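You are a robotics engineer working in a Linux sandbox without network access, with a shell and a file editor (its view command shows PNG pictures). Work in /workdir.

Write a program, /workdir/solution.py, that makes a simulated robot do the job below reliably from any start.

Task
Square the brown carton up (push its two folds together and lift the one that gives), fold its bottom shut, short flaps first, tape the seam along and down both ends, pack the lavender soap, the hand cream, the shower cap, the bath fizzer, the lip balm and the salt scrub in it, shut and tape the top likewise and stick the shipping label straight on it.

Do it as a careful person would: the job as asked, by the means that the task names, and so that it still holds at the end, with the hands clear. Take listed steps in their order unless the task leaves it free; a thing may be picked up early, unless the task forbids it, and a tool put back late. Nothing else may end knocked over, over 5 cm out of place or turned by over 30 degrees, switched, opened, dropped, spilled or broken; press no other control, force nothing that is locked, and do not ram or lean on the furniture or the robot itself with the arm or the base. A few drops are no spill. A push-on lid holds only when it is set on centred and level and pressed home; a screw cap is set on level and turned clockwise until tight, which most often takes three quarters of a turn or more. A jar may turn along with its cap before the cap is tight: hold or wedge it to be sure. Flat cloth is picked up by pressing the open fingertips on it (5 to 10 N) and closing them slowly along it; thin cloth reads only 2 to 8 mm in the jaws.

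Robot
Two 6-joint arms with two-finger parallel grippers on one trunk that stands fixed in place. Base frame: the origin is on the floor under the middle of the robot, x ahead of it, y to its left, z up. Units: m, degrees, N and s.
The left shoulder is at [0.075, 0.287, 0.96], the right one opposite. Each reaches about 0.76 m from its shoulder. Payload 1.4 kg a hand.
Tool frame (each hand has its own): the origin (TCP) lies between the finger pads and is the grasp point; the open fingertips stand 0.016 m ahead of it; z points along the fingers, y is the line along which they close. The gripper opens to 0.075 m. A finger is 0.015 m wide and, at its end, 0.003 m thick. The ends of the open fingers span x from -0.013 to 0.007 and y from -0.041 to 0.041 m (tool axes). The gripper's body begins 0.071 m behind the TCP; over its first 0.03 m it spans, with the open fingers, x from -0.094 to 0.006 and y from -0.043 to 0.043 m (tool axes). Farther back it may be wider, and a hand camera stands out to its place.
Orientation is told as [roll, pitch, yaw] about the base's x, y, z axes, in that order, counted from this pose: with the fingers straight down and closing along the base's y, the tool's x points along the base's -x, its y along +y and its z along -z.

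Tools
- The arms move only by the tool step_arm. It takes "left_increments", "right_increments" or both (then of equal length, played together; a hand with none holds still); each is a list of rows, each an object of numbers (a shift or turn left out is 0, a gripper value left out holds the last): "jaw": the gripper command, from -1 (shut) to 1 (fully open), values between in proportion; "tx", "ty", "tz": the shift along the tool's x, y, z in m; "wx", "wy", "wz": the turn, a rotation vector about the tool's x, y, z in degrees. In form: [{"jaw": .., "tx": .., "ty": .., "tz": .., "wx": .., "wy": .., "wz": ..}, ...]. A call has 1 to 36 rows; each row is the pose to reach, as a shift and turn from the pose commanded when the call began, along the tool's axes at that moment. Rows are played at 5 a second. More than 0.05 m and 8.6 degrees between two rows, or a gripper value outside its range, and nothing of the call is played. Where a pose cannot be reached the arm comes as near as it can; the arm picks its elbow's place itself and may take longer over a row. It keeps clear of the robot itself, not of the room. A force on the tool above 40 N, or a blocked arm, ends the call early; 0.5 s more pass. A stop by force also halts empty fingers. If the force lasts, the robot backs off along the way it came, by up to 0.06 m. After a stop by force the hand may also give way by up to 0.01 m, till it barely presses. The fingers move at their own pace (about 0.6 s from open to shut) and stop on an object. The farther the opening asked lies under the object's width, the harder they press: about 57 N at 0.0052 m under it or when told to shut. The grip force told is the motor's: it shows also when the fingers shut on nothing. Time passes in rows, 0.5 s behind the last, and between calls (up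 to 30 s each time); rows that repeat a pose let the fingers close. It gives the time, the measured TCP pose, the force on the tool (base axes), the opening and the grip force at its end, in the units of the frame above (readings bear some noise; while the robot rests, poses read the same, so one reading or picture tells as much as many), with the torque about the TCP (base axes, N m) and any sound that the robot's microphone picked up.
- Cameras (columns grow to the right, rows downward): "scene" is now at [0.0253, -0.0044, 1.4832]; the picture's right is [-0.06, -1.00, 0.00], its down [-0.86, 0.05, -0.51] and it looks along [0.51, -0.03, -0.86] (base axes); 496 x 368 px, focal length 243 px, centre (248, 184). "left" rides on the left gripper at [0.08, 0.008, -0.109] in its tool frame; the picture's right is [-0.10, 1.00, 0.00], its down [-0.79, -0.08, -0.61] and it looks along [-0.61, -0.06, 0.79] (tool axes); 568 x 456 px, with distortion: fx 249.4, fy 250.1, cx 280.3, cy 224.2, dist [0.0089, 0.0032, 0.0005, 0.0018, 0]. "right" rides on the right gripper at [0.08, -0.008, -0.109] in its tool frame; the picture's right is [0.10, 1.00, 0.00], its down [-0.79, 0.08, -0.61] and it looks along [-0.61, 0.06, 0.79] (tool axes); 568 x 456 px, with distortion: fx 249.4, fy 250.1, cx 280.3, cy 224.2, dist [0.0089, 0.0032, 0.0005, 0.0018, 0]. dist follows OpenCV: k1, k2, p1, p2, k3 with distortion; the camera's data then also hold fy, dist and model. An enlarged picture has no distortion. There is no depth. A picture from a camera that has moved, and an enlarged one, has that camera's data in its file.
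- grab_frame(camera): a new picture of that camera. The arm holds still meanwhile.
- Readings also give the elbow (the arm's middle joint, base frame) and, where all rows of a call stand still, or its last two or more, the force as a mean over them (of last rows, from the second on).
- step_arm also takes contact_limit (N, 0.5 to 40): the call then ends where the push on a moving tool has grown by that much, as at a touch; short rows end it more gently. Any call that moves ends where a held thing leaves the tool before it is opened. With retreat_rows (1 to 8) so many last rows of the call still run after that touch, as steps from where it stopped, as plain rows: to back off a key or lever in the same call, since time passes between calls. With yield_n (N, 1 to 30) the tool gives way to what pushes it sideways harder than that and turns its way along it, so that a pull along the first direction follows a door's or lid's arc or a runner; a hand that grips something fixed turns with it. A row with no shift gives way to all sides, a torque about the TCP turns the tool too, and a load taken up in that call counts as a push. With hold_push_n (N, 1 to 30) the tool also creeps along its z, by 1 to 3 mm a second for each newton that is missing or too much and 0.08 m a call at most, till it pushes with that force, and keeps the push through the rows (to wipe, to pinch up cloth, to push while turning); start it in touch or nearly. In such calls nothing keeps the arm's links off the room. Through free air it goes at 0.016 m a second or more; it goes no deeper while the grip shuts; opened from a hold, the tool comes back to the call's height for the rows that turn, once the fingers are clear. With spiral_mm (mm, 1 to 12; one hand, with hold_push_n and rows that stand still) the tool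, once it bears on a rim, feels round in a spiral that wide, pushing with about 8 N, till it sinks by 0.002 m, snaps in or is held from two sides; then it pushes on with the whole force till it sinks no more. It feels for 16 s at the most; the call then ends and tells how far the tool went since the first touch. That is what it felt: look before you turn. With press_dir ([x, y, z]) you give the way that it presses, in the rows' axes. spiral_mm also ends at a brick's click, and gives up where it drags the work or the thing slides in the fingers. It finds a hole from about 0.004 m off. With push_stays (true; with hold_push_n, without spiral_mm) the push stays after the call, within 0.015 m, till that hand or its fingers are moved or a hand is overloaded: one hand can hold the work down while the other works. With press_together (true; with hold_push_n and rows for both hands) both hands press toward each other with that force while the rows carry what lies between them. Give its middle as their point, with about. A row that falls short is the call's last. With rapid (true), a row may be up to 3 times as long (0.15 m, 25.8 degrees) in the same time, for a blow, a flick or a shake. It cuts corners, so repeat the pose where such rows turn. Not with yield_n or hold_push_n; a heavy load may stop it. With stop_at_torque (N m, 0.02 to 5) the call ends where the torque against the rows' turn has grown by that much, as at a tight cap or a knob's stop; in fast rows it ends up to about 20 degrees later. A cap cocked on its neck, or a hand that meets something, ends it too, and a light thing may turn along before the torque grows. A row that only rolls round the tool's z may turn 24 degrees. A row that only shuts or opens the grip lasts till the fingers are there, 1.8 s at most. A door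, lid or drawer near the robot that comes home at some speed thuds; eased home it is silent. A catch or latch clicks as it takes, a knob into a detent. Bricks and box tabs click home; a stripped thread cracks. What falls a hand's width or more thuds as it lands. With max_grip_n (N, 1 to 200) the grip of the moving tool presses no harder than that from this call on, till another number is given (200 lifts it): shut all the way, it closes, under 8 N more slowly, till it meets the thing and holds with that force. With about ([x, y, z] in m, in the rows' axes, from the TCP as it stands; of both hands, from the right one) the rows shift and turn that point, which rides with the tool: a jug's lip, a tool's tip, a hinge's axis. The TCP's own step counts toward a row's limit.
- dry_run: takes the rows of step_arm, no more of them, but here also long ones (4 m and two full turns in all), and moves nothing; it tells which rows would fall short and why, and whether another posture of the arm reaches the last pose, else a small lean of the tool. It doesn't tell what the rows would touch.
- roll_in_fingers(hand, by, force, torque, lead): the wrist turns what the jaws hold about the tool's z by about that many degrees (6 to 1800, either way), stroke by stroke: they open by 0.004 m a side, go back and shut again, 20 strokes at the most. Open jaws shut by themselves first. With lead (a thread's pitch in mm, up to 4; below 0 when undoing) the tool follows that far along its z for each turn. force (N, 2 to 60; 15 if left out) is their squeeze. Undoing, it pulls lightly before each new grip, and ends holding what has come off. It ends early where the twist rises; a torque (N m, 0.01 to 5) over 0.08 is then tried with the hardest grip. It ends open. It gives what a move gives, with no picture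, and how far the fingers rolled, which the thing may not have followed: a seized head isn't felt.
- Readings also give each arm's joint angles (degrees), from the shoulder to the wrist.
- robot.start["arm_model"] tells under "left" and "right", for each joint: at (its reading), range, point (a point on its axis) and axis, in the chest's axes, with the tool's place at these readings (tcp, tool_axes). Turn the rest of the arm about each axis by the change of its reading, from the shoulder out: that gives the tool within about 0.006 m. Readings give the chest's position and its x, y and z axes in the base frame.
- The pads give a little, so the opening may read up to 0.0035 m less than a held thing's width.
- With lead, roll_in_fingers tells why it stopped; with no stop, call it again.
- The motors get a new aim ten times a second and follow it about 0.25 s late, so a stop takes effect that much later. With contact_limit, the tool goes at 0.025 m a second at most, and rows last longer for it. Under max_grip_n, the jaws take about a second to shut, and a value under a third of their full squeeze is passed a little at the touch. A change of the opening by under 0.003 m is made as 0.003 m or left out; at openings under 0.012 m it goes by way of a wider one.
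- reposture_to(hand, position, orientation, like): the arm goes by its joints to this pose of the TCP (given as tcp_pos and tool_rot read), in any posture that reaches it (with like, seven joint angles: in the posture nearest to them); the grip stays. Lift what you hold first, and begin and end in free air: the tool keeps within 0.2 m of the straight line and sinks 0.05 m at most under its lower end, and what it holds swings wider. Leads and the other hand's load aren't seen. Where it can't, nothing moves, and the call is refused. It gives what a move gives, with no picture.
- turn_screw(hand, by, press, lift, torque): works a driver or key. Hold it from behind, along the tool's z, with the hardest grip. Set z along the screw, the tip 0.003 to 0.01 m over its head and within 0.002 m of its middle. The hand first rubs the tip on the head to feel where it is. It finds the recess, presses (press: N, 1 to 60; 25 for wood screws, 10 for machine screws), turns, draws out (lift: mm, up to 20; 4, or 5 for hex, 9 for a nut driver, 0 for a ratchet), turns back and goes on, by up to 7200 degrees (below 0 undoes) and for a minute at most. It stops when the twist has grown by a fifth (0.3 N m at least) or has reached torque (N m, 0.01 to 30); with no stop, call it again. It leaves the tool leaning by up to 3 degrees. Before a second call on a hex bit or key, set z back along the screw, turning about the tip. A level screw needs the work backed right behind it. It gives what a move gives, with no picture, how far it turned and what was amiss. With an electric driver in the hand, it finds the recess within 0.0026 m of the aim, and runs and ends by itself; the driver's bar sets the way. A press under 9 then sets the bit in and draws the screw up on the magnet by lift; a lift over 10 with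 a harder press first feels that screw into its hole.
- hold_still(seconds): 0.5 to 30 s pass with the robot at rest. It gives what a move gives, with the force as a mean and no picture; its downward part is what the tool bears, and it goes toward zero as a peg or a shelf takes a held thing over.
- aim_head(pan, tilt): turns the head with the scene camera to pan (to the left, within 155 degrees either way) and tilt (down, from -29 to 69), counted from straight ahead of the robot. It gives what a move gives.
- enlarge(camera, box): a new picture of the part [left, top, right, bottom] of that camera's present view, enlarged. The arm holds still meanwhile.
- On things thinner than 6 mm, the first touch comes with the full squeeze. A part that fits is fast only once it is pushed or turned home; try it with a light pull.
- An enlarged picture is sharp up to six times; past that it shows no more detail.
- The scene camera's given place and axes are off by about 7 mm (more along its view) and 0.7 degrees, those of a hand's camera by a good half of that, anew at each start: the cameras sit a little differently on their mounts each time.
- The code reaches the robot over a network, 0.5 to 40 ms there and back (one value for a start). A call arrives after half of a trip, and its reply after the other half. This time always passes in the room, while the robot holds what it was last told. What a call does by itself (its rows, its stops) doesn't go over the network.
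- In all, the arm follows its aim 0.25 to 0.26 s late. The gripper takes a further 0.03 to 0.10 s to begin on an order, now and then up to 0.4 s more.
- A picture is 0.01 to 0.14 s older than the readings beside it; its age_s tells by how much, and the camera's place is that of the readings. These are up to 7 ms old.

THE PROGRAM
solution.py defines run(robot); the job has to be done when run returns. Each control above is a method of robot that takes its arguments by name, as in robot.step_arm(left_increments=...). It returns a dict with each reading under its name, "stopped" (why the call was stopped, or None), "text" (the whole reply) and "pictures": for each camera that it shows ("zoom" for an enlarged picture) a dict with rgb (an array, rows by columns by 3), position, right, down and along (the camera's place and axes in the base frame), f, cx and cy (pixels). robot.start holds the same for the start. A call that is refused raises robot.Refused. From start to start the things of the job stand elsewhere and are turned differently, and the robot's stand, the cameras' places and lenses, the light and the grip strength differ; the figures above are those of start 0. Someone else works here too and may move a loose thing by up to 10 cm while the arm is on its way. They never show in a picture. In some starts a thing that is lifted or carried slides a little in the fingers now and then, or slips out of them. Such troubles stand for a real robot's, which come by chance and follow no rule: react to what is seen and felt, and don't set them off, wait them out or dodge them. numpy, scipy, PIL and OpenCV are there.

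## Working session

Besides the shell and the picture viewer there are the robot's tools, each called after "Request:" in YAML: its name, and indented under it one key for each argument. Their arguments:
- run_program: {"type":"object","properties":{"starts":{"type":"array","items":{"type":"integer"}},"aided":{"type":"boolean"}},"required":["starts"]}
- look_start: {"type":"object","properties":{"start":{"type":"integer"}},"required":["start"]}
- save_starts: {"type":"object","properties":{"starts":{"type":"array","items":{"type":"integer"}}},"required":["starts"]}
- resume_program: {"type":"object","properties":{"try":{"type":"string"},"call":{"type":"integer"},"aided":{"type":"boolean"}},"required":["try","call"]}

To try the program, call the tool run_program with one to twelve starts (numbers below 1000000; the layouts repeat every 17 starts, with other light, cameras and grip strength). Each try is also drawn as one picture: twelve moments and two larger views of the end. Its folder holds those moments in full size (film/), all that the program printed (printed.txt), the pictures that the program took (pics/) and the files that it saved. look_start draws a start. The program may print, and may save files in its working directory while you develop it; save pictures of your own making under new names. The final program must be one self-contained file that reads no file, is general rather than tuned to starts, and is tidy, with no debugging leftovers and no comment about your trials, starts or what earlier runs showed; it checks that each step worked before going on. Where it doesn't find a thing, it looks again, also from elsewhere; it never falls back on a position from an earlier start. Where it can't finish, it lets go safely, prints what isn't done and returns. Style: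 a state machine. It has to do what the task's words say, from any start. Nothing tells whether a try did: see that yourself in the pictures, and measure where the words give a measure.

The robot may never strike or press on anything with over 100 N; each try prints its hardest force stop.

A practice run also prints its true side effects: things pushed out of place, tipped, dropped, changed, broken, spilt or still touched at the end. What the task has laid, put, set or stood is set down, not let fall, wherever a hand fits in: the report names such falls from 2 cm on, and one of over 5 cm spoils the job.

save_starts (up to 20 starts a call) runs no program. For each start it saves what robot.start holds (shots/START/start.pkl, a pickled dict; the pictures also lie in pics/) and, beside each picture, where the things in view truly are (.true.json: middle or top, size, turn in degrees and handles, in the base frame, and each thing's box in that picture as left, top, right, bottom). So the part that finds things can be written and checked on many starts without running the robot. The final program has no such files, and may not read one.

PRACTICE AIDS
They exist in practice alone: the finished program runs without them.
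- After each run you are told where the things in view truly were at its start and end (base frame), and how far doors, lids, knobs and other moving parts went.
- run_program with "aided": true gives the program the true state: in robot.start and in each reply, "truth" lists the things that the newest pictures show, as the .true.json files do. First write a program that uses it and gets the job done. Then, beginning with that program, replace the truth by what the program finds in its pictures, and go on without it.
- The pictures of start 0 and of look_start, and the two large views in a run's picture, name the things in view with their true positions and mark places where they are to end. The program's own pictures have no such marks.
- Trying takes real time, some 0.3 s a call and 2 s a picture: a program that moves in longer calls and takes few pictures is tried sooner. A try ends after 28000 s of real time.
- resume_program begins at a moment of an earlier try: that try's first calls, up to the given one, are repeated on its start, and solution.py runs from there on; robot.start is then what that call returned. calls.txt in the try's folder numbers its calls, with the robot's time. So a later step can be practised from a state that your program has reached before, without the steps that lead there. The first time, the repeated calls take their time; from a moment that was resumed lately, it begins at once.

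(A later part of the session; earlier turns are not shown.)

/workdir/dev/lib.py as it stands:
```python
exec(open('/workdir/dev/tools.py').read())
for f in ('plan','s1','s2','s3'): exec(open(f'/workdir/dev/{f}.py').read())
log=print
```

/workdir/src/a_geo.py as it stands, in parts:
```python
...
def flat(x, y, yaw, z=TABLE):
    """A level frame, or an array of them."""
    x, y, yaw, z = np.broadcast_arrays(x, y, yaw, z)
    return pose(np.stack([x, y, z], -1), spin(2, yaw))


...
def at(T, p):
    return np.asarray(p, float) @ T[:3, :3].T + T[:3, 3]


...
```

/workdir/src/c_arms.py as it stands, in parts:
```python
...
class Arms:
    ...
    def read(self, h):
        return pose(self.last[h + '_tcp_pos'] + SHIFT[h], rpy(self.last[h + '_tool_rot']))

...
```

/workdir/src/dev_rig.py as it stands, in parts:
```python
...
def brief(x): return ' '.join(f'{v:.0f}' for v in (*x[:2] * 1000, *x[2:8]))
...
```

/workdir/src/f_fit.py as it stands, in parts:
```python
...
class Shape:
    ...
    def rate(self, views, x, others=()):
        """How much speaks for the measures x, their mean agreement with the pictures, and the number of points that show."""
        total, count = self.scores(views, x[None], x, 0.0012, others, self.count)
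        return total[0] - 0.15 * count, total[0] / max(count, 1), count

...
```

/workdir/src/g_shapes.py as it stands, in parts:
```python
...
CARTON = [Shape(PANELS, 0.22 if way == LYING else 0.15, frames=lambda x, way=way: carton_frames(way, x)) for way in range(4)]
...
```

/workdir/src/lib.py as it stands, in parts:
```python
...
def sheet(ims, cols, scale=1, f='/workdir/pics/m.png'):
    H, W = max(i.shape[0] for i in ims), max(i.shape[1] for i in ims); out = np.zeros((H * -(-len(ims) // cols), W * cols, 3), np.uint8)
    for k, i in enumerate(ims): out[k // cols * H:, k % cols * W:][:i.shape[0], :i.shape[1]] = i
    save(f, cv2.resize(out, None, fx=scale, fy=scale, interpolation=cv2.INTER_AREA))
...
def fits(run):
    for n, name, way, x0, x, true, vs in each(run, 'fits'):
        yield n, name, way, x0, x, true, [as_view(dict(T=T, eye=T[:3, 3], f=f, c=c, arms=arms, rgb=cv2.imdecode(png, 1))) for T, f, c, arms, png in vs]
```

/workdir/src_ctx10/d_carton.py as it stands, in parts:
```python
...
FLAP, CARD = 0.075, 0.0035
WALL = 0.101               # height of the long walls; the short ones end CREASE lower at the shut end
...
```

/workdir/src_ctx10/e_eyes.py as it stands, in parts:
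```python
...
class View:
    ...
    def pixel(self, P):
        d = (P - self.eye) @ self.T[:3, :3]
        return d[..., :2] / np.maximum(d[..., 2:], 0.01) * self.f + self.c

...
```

```bash
cd /workdir; for s in 11 1 8 9; do echo "### $s"; sed -n '/== square/,/== tape/p' runs/074_start$s/log.txt | grep -E "^==|see carton|pinched|stood|table|TROUBLE|call " | cut -c1-150; done
```

```text
### 11
== square call 82 t 106 cpu 32
      [85] see carton: 396 90 7 1 -0 -7 -0 2 r0.57 n373 | true 395 90 7 2 0 nan nan nan
      [86] see carton: 396 90 7 1 0 -8 -1 1 r0.58 n748 | true 395 90 7 2 0 nan nan nan
[92] table l [  0 125   3] e[-1 -3  7] 2d F[  1  -5 -12] w0
[96] table r [   0 -281    2] e[0 0 4] 0d F[  2   1 -10] w0
      [121] see carton: 395 95 7 39 -0 -11 -3 1 r0.67 n391 (203) (50) | true 394 93 7 39 0 nan -0 nan
== overbend call 121 t 147 cpu 35
      [142] see carton: 393 93 7 80 4 -11 -1 -2 r0.71 n343 (192) (44) | true 393 90 7 81 0 0 nan nan
== stand call 142 t 174 cpu 36
      [144] see carton: 392 94 7 79 5 -11 -0 -4 r0.69 n267 | true 393 90 7 81 0 0 -0 0
[149] pinched r [308  36 931] e[10  1 10] 4d F[-1 -1 -1] w4
[156] stood r [419 -54 984] e[5 2 8] 2d F[ -2   1 -14] w2
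      [162] see carton: 418 32 31 70 -0 1 1 -9 r0.61 n549 (250) (-5) | true 439 40 31 90 0 0 -0 -8
== ready_gun call 162 t 199 cpu 39
== near_flap call 178 t 219 cpu 40
      [180] see carton: 418 32 31 71 0 1 1 -9 r0.61 n511 | true 414 31 31 70 0 0 -0 -8
      [189] see carton: 378 14 32 76 -1 0 -1 -9 r0.59 n483 (214) (182) | true 374 12 32 77 -1 -0 nan -8
      [190] see carton: 378 14 32 76 -1 0 -0 -8 r0.60 n966 (431) (435) | true 374 12 32 77 -1 -0 nan -8
      [216] see carton: 382 19 31 84 -1 1 62 -9 r0.66 n514 (263) (264) | true 378 18 31 85 -1 0 65 -8
== far_flap call 216 t 278 cpu 57
      [218] see carton: 381 19 31 85 -1 0 62 -9 r0.63 n485 | true 378 18 31 85 -1 0 65 -8
      [227] see carton: 389 21 32 90 -1 0 63 -1 r0.67 n476 (249) (248) | true 385 20 32 91 -1 0 65 -0
      [251] see carton: 400 27 30 88 70 -1 61 -7 r0.65 n489 (246) (242) | true 397 25 30 88 68 -1 65 -6
== right_flap call 251 t 320 cpu 65
      [280] see carton: 397 34 32 87 84 -1 41 40 r0.70 n467 (253) (255) | true 394 33 32 88 83 -1 nan nan
== left_flap call 280 t 365 cpu 69
      [302] see carton: 400 35 33 87 89 48 85 31 r0.73 n419 (242) (244) | true 396 34 33 89 88 45 nan nan
== tape call 302 t 393 cpu 72
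### 1
== square call 82 t 105 cpu 30
      [85] see carton: 442 126 -6 2 2 -9 -2 4 r0.63 n405 | true 442 127 -6 2 0 nan -0 nan
[91] table l [  1 125   3] e[ 1 -1  7] 1d F[ 1 -2 -7] w0
[95] table r [  -1 -282    2] e[0 1 3] 0d F[ 1  1 -6] w0
      [120] see carton: 436 70 -6 40 3 -13 -3 1 r0.62 n437 (204) (26) | true 435 70 -6 39 0 nan -0 nan
== overbend call 120 t 143 cpu 32
      [141] see carton: 436 70 -6 79 2 -14 -0 -0 r0.67 n349 (180) (31) | true 434 68 -6 80 0 0 -0 nan
== stand call 141 t 169 cpu 33
      [143] see carton: 434 71 -6 78 6 -15 -1 -4 r0.72 n283 | true 434 68 -6 80 0 0 -0 0
[148] pinched r [336  27 924] e[ 5 -4 11] 3d F[0 0 1] w3
[156] stood r [447 -55 977] e[4 4 6] 2d F[ -3   0 -11] w3
      [162] see carton: 439 27 32 77 -0 1 1 -7 r0.63 n523 (249) (-39) | true 436 27 32 77 nan 0 -0 -6
== ready_gun call 162 t 196 cpu 35
== near_flap call 176 t 216 cpu 36
      [178] see carton: 439 27 32 76 0 1 1 -8 r0.63 n473 | true 436 27 32 77 0 0 -0 -6
      [187] see carton: 410 11 34 77 0 1 -0 -8 r0.65 n476 (235) (238) | true 407 11 34 78 0 -0 -0 -6
      [215] see carton: 405 12 33 85 1 1 63 -7 r0.72 n486 (270) (275) | true 401 11 33 87 0 0 67 -6
== far_flap call 215 t 267 cpu 45
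      [217] see carton: 405 12 33 86 1 1 63 -6 r0.66 n478 | true 401 11 33 87 0 0 67 -6
      [226] see carton: 418 15 33 91 0 1 64 0 r0.65 n471 (234) (234) | true 413 14 33 92 0 0 67 -0
      [253] see carton: 435 21 31 87 66 1 62 -6 r0.65 n477 (239) (234) | true 430 20 31 87 65 0 66 -5
== right_flap call 253 t 312 cpu 54
      [282] see carton: 435 22 32 87 84 0 40 39 r0.69 n453 (243) (243) | true 434 22 32 88 83 -1 88 39
== left_flap call 282 t 357 cpu 57
      [304] see carton: 439 25 32 88 88 49 82 30 r0.70 n410 (223) (224) | true 435 25 32 90 87 45 86 30
== tape call 304 t 385 cpu 61
### 8
== square call 81 t 104 cpu 27
      [84] see carton: 403 106 14 2 1 -6 -2 4 r0.66 n419 | true 403 101 14 2 0 nan nan nan
[89] table l [ -2 126   2] e[-2 -2  3] 2d F[ 0 -4 -8] w0
[94] table r [  -2 -281    3] e[-2 -1  8] 1d F[  4   0 -13] w0
      [119] see carton: 407 98 14 40 1 -11 -6 4 r0.72 n419 (240) (82) | true 405 95 14 40 0 nan -0 nan
== overbend call 119 t 139 cpu 28
      [140] see carton: 407 96 14 81 1 -12 -2 2 r0.72 n428 (234) (242) | true 404 93 14 80 0 0 nan nan
== stand call 140 t 165 cpu 29
      [142] see carton: 405 95 13 81 0 -14 -2 0 r0.76 n330 | true 404 93 14 80 0 0 -0 0
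[147] pinched r [328  31 932] e[ 9  2 14] 4d F[0 0 0] w3
[154] stood r [417 -50 981] e[5 4 5] 1d F[ -3  -2 -10] w3
      [160] see carton: 430 35 30 62 1 1 1 -6 r0.62 n540 (256) (-5) | true 463 44 30 90 0 0 -0 -6
== ready_gun call 160 t 192 cpu 32
== near_flap call 172 t 210 cpu 33
      [174] see carton: 430 35 30 62 0 1 1 -6 r0.68 n499 | true 427 33 30 61 0 0 -0 -6
      [183] see carton: 376 12 33 72 0 1 -0 -7 r0.64 n463 (226) (40) | true 372 10 33 72 0 0 nan -6
      [209] see carton: 380 16 31 84 1 0 63 -6 r0.70 n495 (273) (270) | true 377 14 32 85 0 0 64 -6
== far_flap call 209 t 262 cpu 42
      [211] see carton: 381 16 31 84 1 0 64 -6 r0.67 n485 | true 377 14 32 85 0 0 64 -6
      [220] see carton: 388 21 33 91 0 0 65 -1 r0.72 n470 (267) (265) | true 385 19 33 92 0 0 64 -1
      [246] see carton: 400 28 32 88 68 -1 63 -6 r0.70 n483 (268) (265) | true 396 25 32 89 67 -1 nan -6
== right_flap call 246 t 306 cpu 50
      [275] see carton: 400 42 29 87 86 -1 86 42 r0.71 n441 (247) (244) | true 397 40 29 88 84 -1 88 nan
== left_flap call 275 t 351 cpu 54
      [297] see carton: 401 45 29 88 89 47 83 38 r0.70 n413 (225) (228) | true 398 42 29 89 87 46 86 nan
== tape call 297 t 379 cpu 57
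### 9
== square call 82 t 106 cpu 31
      [85] see carton: 342 143 3 2 2 -9 -1 4 r0.58 n410 | true 341 142 3 2 0 nan nan nan
      [86] see carton: 342 143 3 1 1 -9 -2 4 r0.56 n838 | true 341 142 3 2 0 nan nan nan
[90] table l [  1 129   5] e[1 0 2] 0d F[ 2 -3 -7] w0
[94] table r [   0 -280    2] e[-1  0  4] 0d F[  2   2 -11] w0
      [119] see carton: 345 72 3 41 1 -13 -5 4 r0.62 n403 (187) (39) | true 343 70 3 41 0 nan nan nan
== overbend call 119 t 146 cpu 34
      [140] see carton: 345 69 3 79 3 -13 -2 -1 r0.72 n355 (201) (31) | true 343 65 2 80 0 0 nan nan
== stand call 140 t 172 cpu 35
      [142] see carton: 343 72 3 78 5 -12 -0 -3 r0.71 n203 | true 343 65 2 80 0 0 0 0
[147] pinched r [246  17 929] e[ 1  1 -1] 1d F[ 0 -1  1] w0
TROUBLE stand the flap is not between the fingers
   call 150 | left hand out of reach, approached as far as the arm can: row 5 (row 5: joint 4 at its end (1 is at the shoulder); short by 0.006 m and 
      [156] see carton: 342 75 -3 77 5 -13 2 0 r0.36 n333 | true 385 76 -3 90 nan nan nan nan
      [157] see carton: 385 79 -3 74 1 -13 -0 -5 r0.75 n806 | true 385 76 -3 90 nan nan nan nan
== stand call 167 t 195 cpu 43
      [169] see carton: 384 78 -3 75 1 -13 1 -5 r0.75 n277 | true 385 76 -3 75 0 -0 0 1
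[174] pinched r [288  24 926] e[ 8 -1  6] 3d F[ 0  1 -1] w6
[180] stood r [410 -63 990] e[-3 -1  9] 1d F[  2   2 -13] w2
      [186] see carton: 399 23 34 72 0 2 -0 -4 r0.62 n523 (246) (-27) | true 395 21 34 73 0 1 -0 -3
== ready_gun call 186 t 230 cpu 46
== near_flap call 198 t 248 cpu 47
      [200] see carton: 400 23 34 72 0 2 -0 -4 r0.58 n470 | true 395 21 34 73 0 1 -0 -3
      [201] see carton: 400 23 34 72 0 3 -0 -4 r0.59 n938 | true 395 21 34 73 0 1 -0 -3
      [210] see carton: 367 6 33 75 2 0 0 -4 r0.57 n441 (184) (180) | true 363 4 34 76 0 -0 nan -3
      [211] see carton: 367 6 33 75 1 1 -0 -4 r0.58 n880 (374) (379) | true 363 4 34 76 0 -0 nan -3
      [235] see carton: 374 8 32 85 1 0 66 -3 r0.66 n508 (259) (258) | true 369 6 32 86 0 -0 66 -3
== far_flap call 235 t 310 cpu 67
      [237] see carton: 374 8 32 85 0 0 67 -3 r0.60 n491 | true 369 6 32 86 0 -0 66 -3
      [246] see carton: 390 16 34 87 1 -0 65 1 r0.64 n474 (228) (230) | true 385 14 34 88 0 -0 65 0
      [273] see carton: 403 25 33 86 68 -1 59 -1 r0.65 n479 (242) (241) | true 400 23 34 87 66 -1 65 -0
== right_flap call 273 t 356 cpu 76
      [298] see carton: 404 29 32 88 85 -0 43 38 r0.70 n456 (244) (249) | true 401 27 32 88 84 -1 88 nan
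== left_flap call 298 t 398 cpu 80
      [317] see carton: 408 29 33 87 90 48 85 35 r0.69 n407 (219) (219) | true 404 28 33 89 88 46 87 nan
== tape call 317 t 424 cpu 83
```

```bash
cd /workdir/src; sed -n 120,240p e_eyes.py
```

```text
def triangulate(P, spot, xy):
    ray = np.einsum('nij,nj->ni', P[:, :3, :3], np.c_[xy, np.ones(len(xy))])
    ray /= np.linalg.norm(ray, axis=1, keepdims=True)
    across = 1.0001 * np.eye(3) - ray[:, :, None] * ray[:, None]
    A, b = np.zeros((spot.max() + 1, 3, 3)), np.zeros((spot.max() + 1, 3, 1))
    np.add.at(A, spot, across)
    np.add.at(b, spot, across @ P[:, :3, 3:] + 1e-4 * ray[..., None])
    return np.linalg.solve(A, b)[..., 0]


def adjust(model, x, spread, tolerances, camera, spot, xy):
    """Bundle adjustment: the errors x, of the given spread, for which the camera poses model(x) explain the sightings."""
    P, play = model(x), V(*[0.0008] * 3, *[0.0025] * 3)
    J = np.array([differ(model(x + 1e-4 * e), P) / 1e-4 for e in np.eye(len(x))]).T

    def spread_out(D, index):
        return sparse.bsr_matrix((D, index, np.arange(len(D) + 1))).tocsr()

    for k, tolerance in enumerate(tolerances):
        if k in (0, 3, 6, 9):
            points = triangulate(P[camera], spot, xy)
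        R, d = P[camera, :3, :3], points[spot] - P[camera, :3, 3]
        q = np.einsum('nji,nj->ni', R, d)
        depth = np.maximum(q[:, 2:], 0.03)
        miss = np.linalg.norm(q[:, :2] / depth - xy, axis=1) * 250
        w = 400 / tolerance * (q[:, 2] > 0.03) / np.hypot(1, miss / tolerance)
        D = np.concatenate([np.tile(np.eye(2), (len(q), 1, 1)), -(q[:, :2] / depth)[..., None]], 2) * (w / depth[:, 0])[:, None, None]
        D, r = D @ R.transpose(0, 2, 1), ((q[:, :2] / depth - xy) * w[:, None]).ravel()
        A, B = spread_out(np.concatenate([-D, np.cross(D, d[:, None])], 2), camera), spread_out(D, spot)
        A.resize(len(r), 6 * len(P))
        H = np.eye(3) * (30 / (np.linalg.norm(points - V(0.4, 0, 0.9), axis=1) + 0.3) ** 2)[:, None, None]
        np.add.at(H, spot, D.transpose(0, 2, 1) @ D)
        loose = differ(P, model(x)).reshape(-1, 6)
        tie = np.diag((play ** -2 / (1 + ((loose / play) ** 2).sum(1, keepdims=True) / 25)).ravel())
        H, W, e = spread_out(np.linalg.inv(H), np.arange(len(H))), A.T @ B, tie @ loose.ravel()
        normal = np.block([[(A.T @ A - W @ H @ W.T).toarray() + tie, -tie @ J], [-J.T @ tie, J.T @ tie @ J + np.diag(spread ** -2)]])
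        step = -np.linalg.solve(normal, np.r_[A.T @ r - W @ (H @ (B.T @ r)) + e, x / spread ** 2 - J.T @ e])
        moves, x = step[:-len(x)], x + step[-len(x):]
        points -= (H @ (B.T @ r + W.T @ moves)).reshape(-1, 3)
        P = np.array([pose(T[:3, 3] + v[:3], nudge(v)[:3, :3] @ T[:3, :3]) for T, v in zip(P, moves.reshape(-1, 6))])
    log('   adjust', len(xy), 'median', np.median(miss).round(2), np.bincount(camera[miss < 1]), 'rest', (differ(P, model(x)).reshape(-1, 6).std(0) * 1000).round(1), mm(np.abs(loose[:, 3:]).max(1)))  # dev
    if np.mean(miss < 1) < 0.5:
        raise Trouble('the pictures do not agree with one another')
    return x


# Postures, far apart, from which a hand's camera sees the table, and the order in which each arm takes them.
TOUR = V((50, -4, 80, 74, 117, 102), (28, 46, 53, 64, 99, 102), (24, -7, 165, -48, 94, 96), (53, -35, 111, 41, 132, -48),
         (10, 7, 155, -52, 82, -89), (-52, 15, 82, 41, 27, -86), (-8, 20, 94, 69, 30, -70), (54, 40, 79, 59, 160, -97),
         (44, 8, 61, 73, 76, 19), (-8, 3, 143, 12, 22, 97), (-91, -1, 128, 76, 22, 89), (-44, 15, 133, 71, 26, 21))
ORDER = {'left': range(12), 'right': (9, 11, 10, 1, 2, 0, 8, 5, 4, 3, 7, 6)}
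ON_TABLE = [block(pose(), (0.1, -1, 0.6), (1.2, 1, 0.83)), block(pose(), (0.64, -1, 0.6), (1.2, 1, 1.05))]


class Eyes:
    """The three cameras. The head keeps still, so that what is found out about its pose stays true."""

    def __init__(self, g):
        self.g, self.mount = g, {}
        g.call('aim_head', pan=0, tilt=55)
        picture = g.call('grab_frame', camera='scene')['pictures']['scene']
        self.whole = View(picture, given_pose(picture), self.arms())

    def arms(self):
        return tuple(np.concatenate(parts) for parts in zip(*map(self.g.body, HANDS)))

    def head(self, point, radius):
        """An enlarged picture of what lies within the radius of a point."""
        whole, size = self.whole, V(*self.whole.rgb.shape[1::-1])
        half = size / 2 * np.clip(2 * radius * whole.f[0] / ((point - whole.eye) @ whole.T[:3, 2]) / size[1], 0.2, 1)
        middle = np.clip(whole.pixel(point), half, size - half)
        picture = self.g.call('enlarge', camera='scene', box=[int(v) for v in (*(middle - half), *(middle + half))])['pictures']['zoom']
        return View(picture, whole.T, self.arms())

    def hand(self, h):
        picture = self.g.call('grab_frame', camera=h)['pictures'][h]
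        mount = self.mount.setdefault(h, inv(self.g.read(h)) @ given_pose(picture))
        return View(picture, self.g.tcp(h) @ mount, self.arms())

    def calibrate(self):
        """Finds how far the joints' readings and the cameras' given poses are off, from pictures of the room."""
        g, shots = self.g, []
        for h in HANDS:
            g.travel(h, PARK[h], ON_TABLE)
        views = [self.head(V(0.5, 0, TABLE), 1)] + [self.head(V(x, y, TABLE), 0.24) for x, y in ((0.42, 0.4), (0.45, -0.3), (0.72, 0))]
        for k in range(len(TOUR)):
            g.swing({h: [ik(h, g.aim[h])[0], TOUR[ORDER[h][k]]] for h in HANDS}, rest=1)
            views += [self.hand(h) for h in HANDS]
            shots += [(h, g.joints(h)) for h in HANDS]
        g.swing({h: [ik(h, g.aim[h])[0], ik(h, PARK[h])[0]] for h in HANDS})
        pickle.dump(([v.__dict__ for v in views], shots, self.mount), open('cal.pkl', 'wb'))  # dev
        self.solve(views, shots)

    def solve(self, views, shots):
        """The readings of a tool's place hold where it points down in the middle of its reach; that anchors the result."""
        usual = {h: ik(h, pose([0.4, 0.25 * s, 0.85], DOWN))[0] for h, s in SIDE.items()}

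        def arm(h, errors):
            zero = np.degrees(errors[:6])
            shift = (fk(h, usual[h]) - fk(h, usual[h] + zero + FLEX * weight(h, usual[h])))[:3, 3] + 0.002 * Z + errors[12:]
            return shift, zero, self.mount[h] @ nudge(errors[6:12])

        def model(x):
            arms = {h: arm(h, errors) for h, errors in zip(HANDS, x[6:].reshape(2, -1))}
            return np.array([self.whole.T @ nudge(x[:6])] + [shifted(fk(h, q + arms[h][1]), arms[h][0]) @ arms[h][2] for h, q in shots])

        spread = V(*[0.012] * 3, *[0.015] * 3, *([0.015, 0.01, 0.01, 0.05, 0.04, 0.06] + [0.005] * 3 + [0.008] * 3 + [0.001] * 3) * 2)
        found, x = [view.features() for view in views], 0 * spread
        camera = np.maximum(np.arange(len(views)) - (len(views) - len(shots) - 1), 0)
        for slack, tolerances in ((0.2, np.geomspace(20, 1, 12)), (0.016, np.geomspace(2, 0.6, 12))):
            picture, spot, xy = find_tracks(found, model(x)[camera], slack)
            x = adjust(model, x, spread, tolerances, camera[picture], spot, xy)
        self.whole.T = model(x)[0]
        self.whole.eye = self.whole.T[:3, 3]
        for h, errors in zip(HANDS, x[6:].reshape(2, -1)):
            shift, zero, self.mount[h] = arm(h, errors)
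            self.g.correct(h, shift, zero)
        log('   calib head', mm(x[:3]), np.degrees(x[3:6]).round(2), *[f'{h} {mm(SHIFT[h])} {ZERO[h].round(2)} {mm(x[12 + 15 * k:15 + 15 * k])} {mm(x[18 + 15 * k:21 + 15 * k])}' for k, h in enumerate(HANDS)])  # dev
```

```bash
cd /workdir/src; cat > /tmp/t2.py <<'E'
exec(open('/workdir/src/lib.py').read())
ims=[]
for run in ('074_start11','074_start1','074_start8','074_start9'):
  F=[f for f in fits(run) if f[1]=='carton']
  for n,name,way,x0,x,true,vs in F[-6:]:
    if n<350: continue
    v=vs[0]; x=x.copy(); x[4:8]=90
    S=flat(*x[:3]); hsv=cv2.cvtColor(v.rgb.astype(np.float32),cv2.COLOR_RGB2HSV)
    def sat(P):
        u,w=v.pixel(at(S,P)).round().astype(int).T; return hsv[w,u]
    xs=np.linspace(-.1,.1,9); zs=np.linspace(-.01,-.05,5)+WALL+FLAP+CARD
    print(run,n,brief(x),CARTON[way].rate(vs[:1],x))
    for y in (-.05,0,.05): print('  ',y,sat(np.c_[xs,xs*0+y,xs*0+WALL+FLAP+CARD])[:,1].round(2), sat(np.c_[zs*0-.1135,zs*0+y,zs])[:,1].round(2), sat(np.c_[xs,xs*0+y,xs*0+WALL+FLAP+CARD]).mean(0).round())
  ims.append(F[-1][-1][0].rgb)
sheet(ims,2)
E
python3 /tmp/t2.py | head -50
```

```text
074_start11 379 403 29 35 86 90 90 90 90 (np.float64(158.45670959585152), np.float64(0.6014436170821981), np.int64(351))
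   -0.05 [0.48 0.49 0.5  0.5  0.49 0.48 0.51 0.51 0.47] [0.47 0.54 0.53 0.54 0.57] [ 32.   0. 171.]
   0 [0.75 0.76 0.75 0.75 0.8  0.77 0.77 0.77 0.78] [0.78 0.84 0.8  0.79 0.82] [ 29.   1. 180.]
   0.05 [0.46 0.47 0.48 0.49 0.47 0.5  0.48 0.48 0.5 ] [0.53 0.53 0.54 0.53 0.55] [ 31.   0. 176.]
074_start11 380 402 29 35 86 90 90 90 90 (np.float64(162.01599085447918), np.float64(0.6115840195284308), np.int64(351))
   -0.05 [0.47 0.49 0.5  0.5  0.49 0.48 0.51 0.51 0.47] [0.47 0.54 0.53 0.53 0.57] [ 32.   0. 171.]
   0 [0.75 0.76 0.75 0.76 0.8  0.77 0.78 0.78 0.78] [0.81 0.83 0.8  0.79 0.8 ] [ 29.   1. 181.]
   0.05 [0.46 0.47 0.49 0.49 0.46 0.5  0.48 0.48 0.5 ] [0.53 0.53 0.54 0.53 0.54] [ 32.   0. 175.]
074_start11 387 403 29 35 87 90 90 90 90 (np.float64(162.68377145486045), np.float64(0.6121698052694899), np.int64(352))
   -0.05 [0.49 0.47 0.49 0.5  0.49 0.49 0.52 0.5  0.46] [0.5  0.54 0.54 0.51 0.53] [ 31.   0. 174.]
   0 [0.75 0.76 0.76 0.79 0.8  0.8  0.77 0.77 0.76] [0.8  0.8  0.78 0.8  0.79] [ 30.   1. 182.]
   0.05 [0.45 0.47 0.48 0.46 0.47 0.48 0.48 0.47 0.47] [0.53 0.52 0.52 0.54 0.54] [ 32.   0. 179.]
074_start11 388 403 29 35 87 90 90 90 90 (np.float64(162.1102771001013), np.float64(0.6105405599434697), np.int64(352))
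   -0.05 [0.49 0.47 0.49 0.5  0.51 0.48 0.52 0.5  0.46] [0.48 0.54 0.54 0.54 0.55] [ 31.   0. 174.]
   0 [0.75 0.76 0.76 0.79 0.8  0.8  0.77 0.77 0.76] [0.8  0.81 0.78 0.8  0.8 ] [ 30.   1. 182.]
   0.05 [0.46 0.47 0.48 0.46 0.47 0.48 0.48 0.47 0.47] [0.53 0.52 0.52 0.54 0.53] [ 32.   0. 179.]
074_start11 464 404 30 36 86 90 90 90 90 (np.float64(159.62936037033992), np.float64(0.6047845024796009), np.int64(351))
   -0.05 [0.49 0.49 0.5  0.49 0.5  0.48 0.49 0.51 0.44] [0.49 0.55 0.54 0.53 0.54] [ 31.   0. 173.]
   0 [0.77 0.76 0.77 0.78 0.79 0.76 0.76 0.77 0.77] [0.8 0.8 0.8 0.8 0.8] [ 30.   1. 182.]
   0.05 [0.45 0.47 0.48 0.47 0.47 0.49 0.48 0.47 0.47] [0.53 0.53 0.53 0.52 0.54] [ 32.   0. 178.]
074_start11 465 403 30 36 86 90 90 90 90 (np.float64(156.95124902097467), np.float64(0.5958842301732236), np.int64(352))
   -0.05 [0.49 0.49 0.5  0.49 0.49 0.49 0.49 0.51 0.44] [0.49 0.54 0.54 0.53 0.54] [ 31.   0. 174.]
   0 [0.77 0.76 0.77 0.78 0.79 0.76 0.76 0.77 0.77] [0.81 0.76 0.8  0.8  0.8 ] [ 30.   1. 181.]
   0.05 [0.46 0.47 0.48 0.49 0.47 0.49 0.48 0.46 0.46] [0.53 0.53 0.53 0.54 0.54] [ 32.   0. 178.]
074_start1 359 475 45 28 88 90 90 90 90 (np.float64(185.56685312387458), np.float64(0.6863203847510826), np.int64(346))
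   -0.05 [0.43 0.45 0.45 0.45 0.45 0.44 0.45 0.45 0.43] [0.5  0.48 0.49 0.51 0.5 ] [ 33.   0. 166.]
   0 [0.75 0.49 0.78 0.77 0.66 0.49 0.43 0.42 0.38] [0.81 0.81 0.8  0.81 0.81] [ 32.   1. 121.]
   0.05 [0.41 0.42 0.43 0.42 0.44 0.44 0.45 0.43 0.44] [0.47 0.49 0.49 0.49 0.5 ] [ 34.   0. 173.]
074_start1 420 497 56 27 88 90 90 90 90 (np.float64(181.5610750340764), np.float64(0.6717272271094149), np.int64(348))
   -0.05 [0.43 0.45 0.44 0.45 0.46 0.45 0.45 0.45 0.4 ] [0.5  0.48 0.49 0.5  0.5 ] [ 33.   0. 167.]
   0 [0.76 0.78 0.64 0.86 0.68 0.75 0.45 0.36 0.37] [0.79 0.81 0.8  0.81 0.82] [ 33.   1. 114.]
   0.05 [0.42 0.43 0.44 0.43 0.42 0.44 0.44 0.43 0.44] [0.47 0.5  0.47 0.5  0.5 ] [ 34.   0. 172.]
074_start8 356 416 48 29 87 90 90 90 90 (np.float64(152.43926729280508), np.float64(0.5830661002636508), np.int64(352))
   -0.05 [0.46 0.44 0.45 0.47 0.47 0.47 0.45 0.46 0.46] [0.47 0.47 0.47 0.48 0.48] [ 32.   0. 146.]
   0 [0.45 0.57 0.64 0.67 1.   0.71 0.62 0.6  0.52] [0.49 0.49 0.79 0.79 0.79] [28.  1. 58.]
   0.05 [0.48 0.41 0.42 0.43 0.43 0.43 0.43 0.41 0.42] [0.46 0.46 0.46 0.48 0.48] [ 32.   0. 167.]
074_start8 418 442 54 29 86 90 90 90 90 (np.float64(158.10466274788283), np.float64(0.6004406346093528), np.int64(351))
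   -0.05 [0.36 0.44 0.45 0.47 0.46 0.46 0.45 0.46 0.46] [0.43 0.47 0.49 0.48 0.48] [ 32.   0. 150.]
   0 [0.45 0.58 0.62 0.67 0.33 0.75 0.64 0.59 0.5 ] [0.47 0.49 0.8  0.79 0.8 ] [56.  1. 58.]
   0.05 [0.55 0.42 0.42 0.43 0.42 0.43 0.44 0.44 0.44] [0.46 0.47 0.48 0.48 0.48] [ 32.   0. 166.]
074_start9 365 438 53 22 76 90 90 90 90 (np.float64(76.56588255872936), np.float64(0.38131686573634244), np.int64(331))
   -0.05 [0.45 0.44 0.41 0.45 0.43 0.45 0.45 0.43 0.43] [0.49 0.5  0.52 0.49 0.48] [ 32.   0. 175.]
   0 [0.77 0.76 0.4  0.38 0.33 0.3  0.66 1.   1.  ] [0.49 0.5  0.5  0.47 0.46] [ 30.   1. 146.]
   0.05 [0.49 0.41 0.43 0.4  0.44 0.43 0.42 0.42 0.44] [0.49 0.48 0.48 0.5  0.48] [ 32.   0. 178.]
074_start9 366 458 60 23 87 90 90 90 90 (np.float64(201.07664986329047), np.float64(0.6905286286647594), np.int64(372))
   -0.05 [0.43 0.44 0.45 0.45 0.46 0.42 0.44 0.44 0.38] [0.47 0.46 0.47 0.48 0.46] [ 32.   0. 178.]
   0 [0.74 0.58 1.   1.   1.   1.   0.53 0.98 0.74] [0.79 0.81 0.78 0.79 0.5 ] [27.  1. 75.]
   0.05 [0.42 0.42 0.43 0.43 0.42 0.42 0.43 0.42 0.42] [0.46 0.48 0.49 0.48 0.51] [ 32.   0. 186.]
074_start9 424 463 62 24 87 90 90 90 90 (np.float64(209.33231788678745), np.float64(0.7127212846419018), np.int64(372))
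   -0.05 [0.42 0.44 0.43 0.44 0.46 0.42 0.46 0.46 0.4 ] [0.45 0.49 0.45 0.47 0.49] [ 32.   0. 177.]
```

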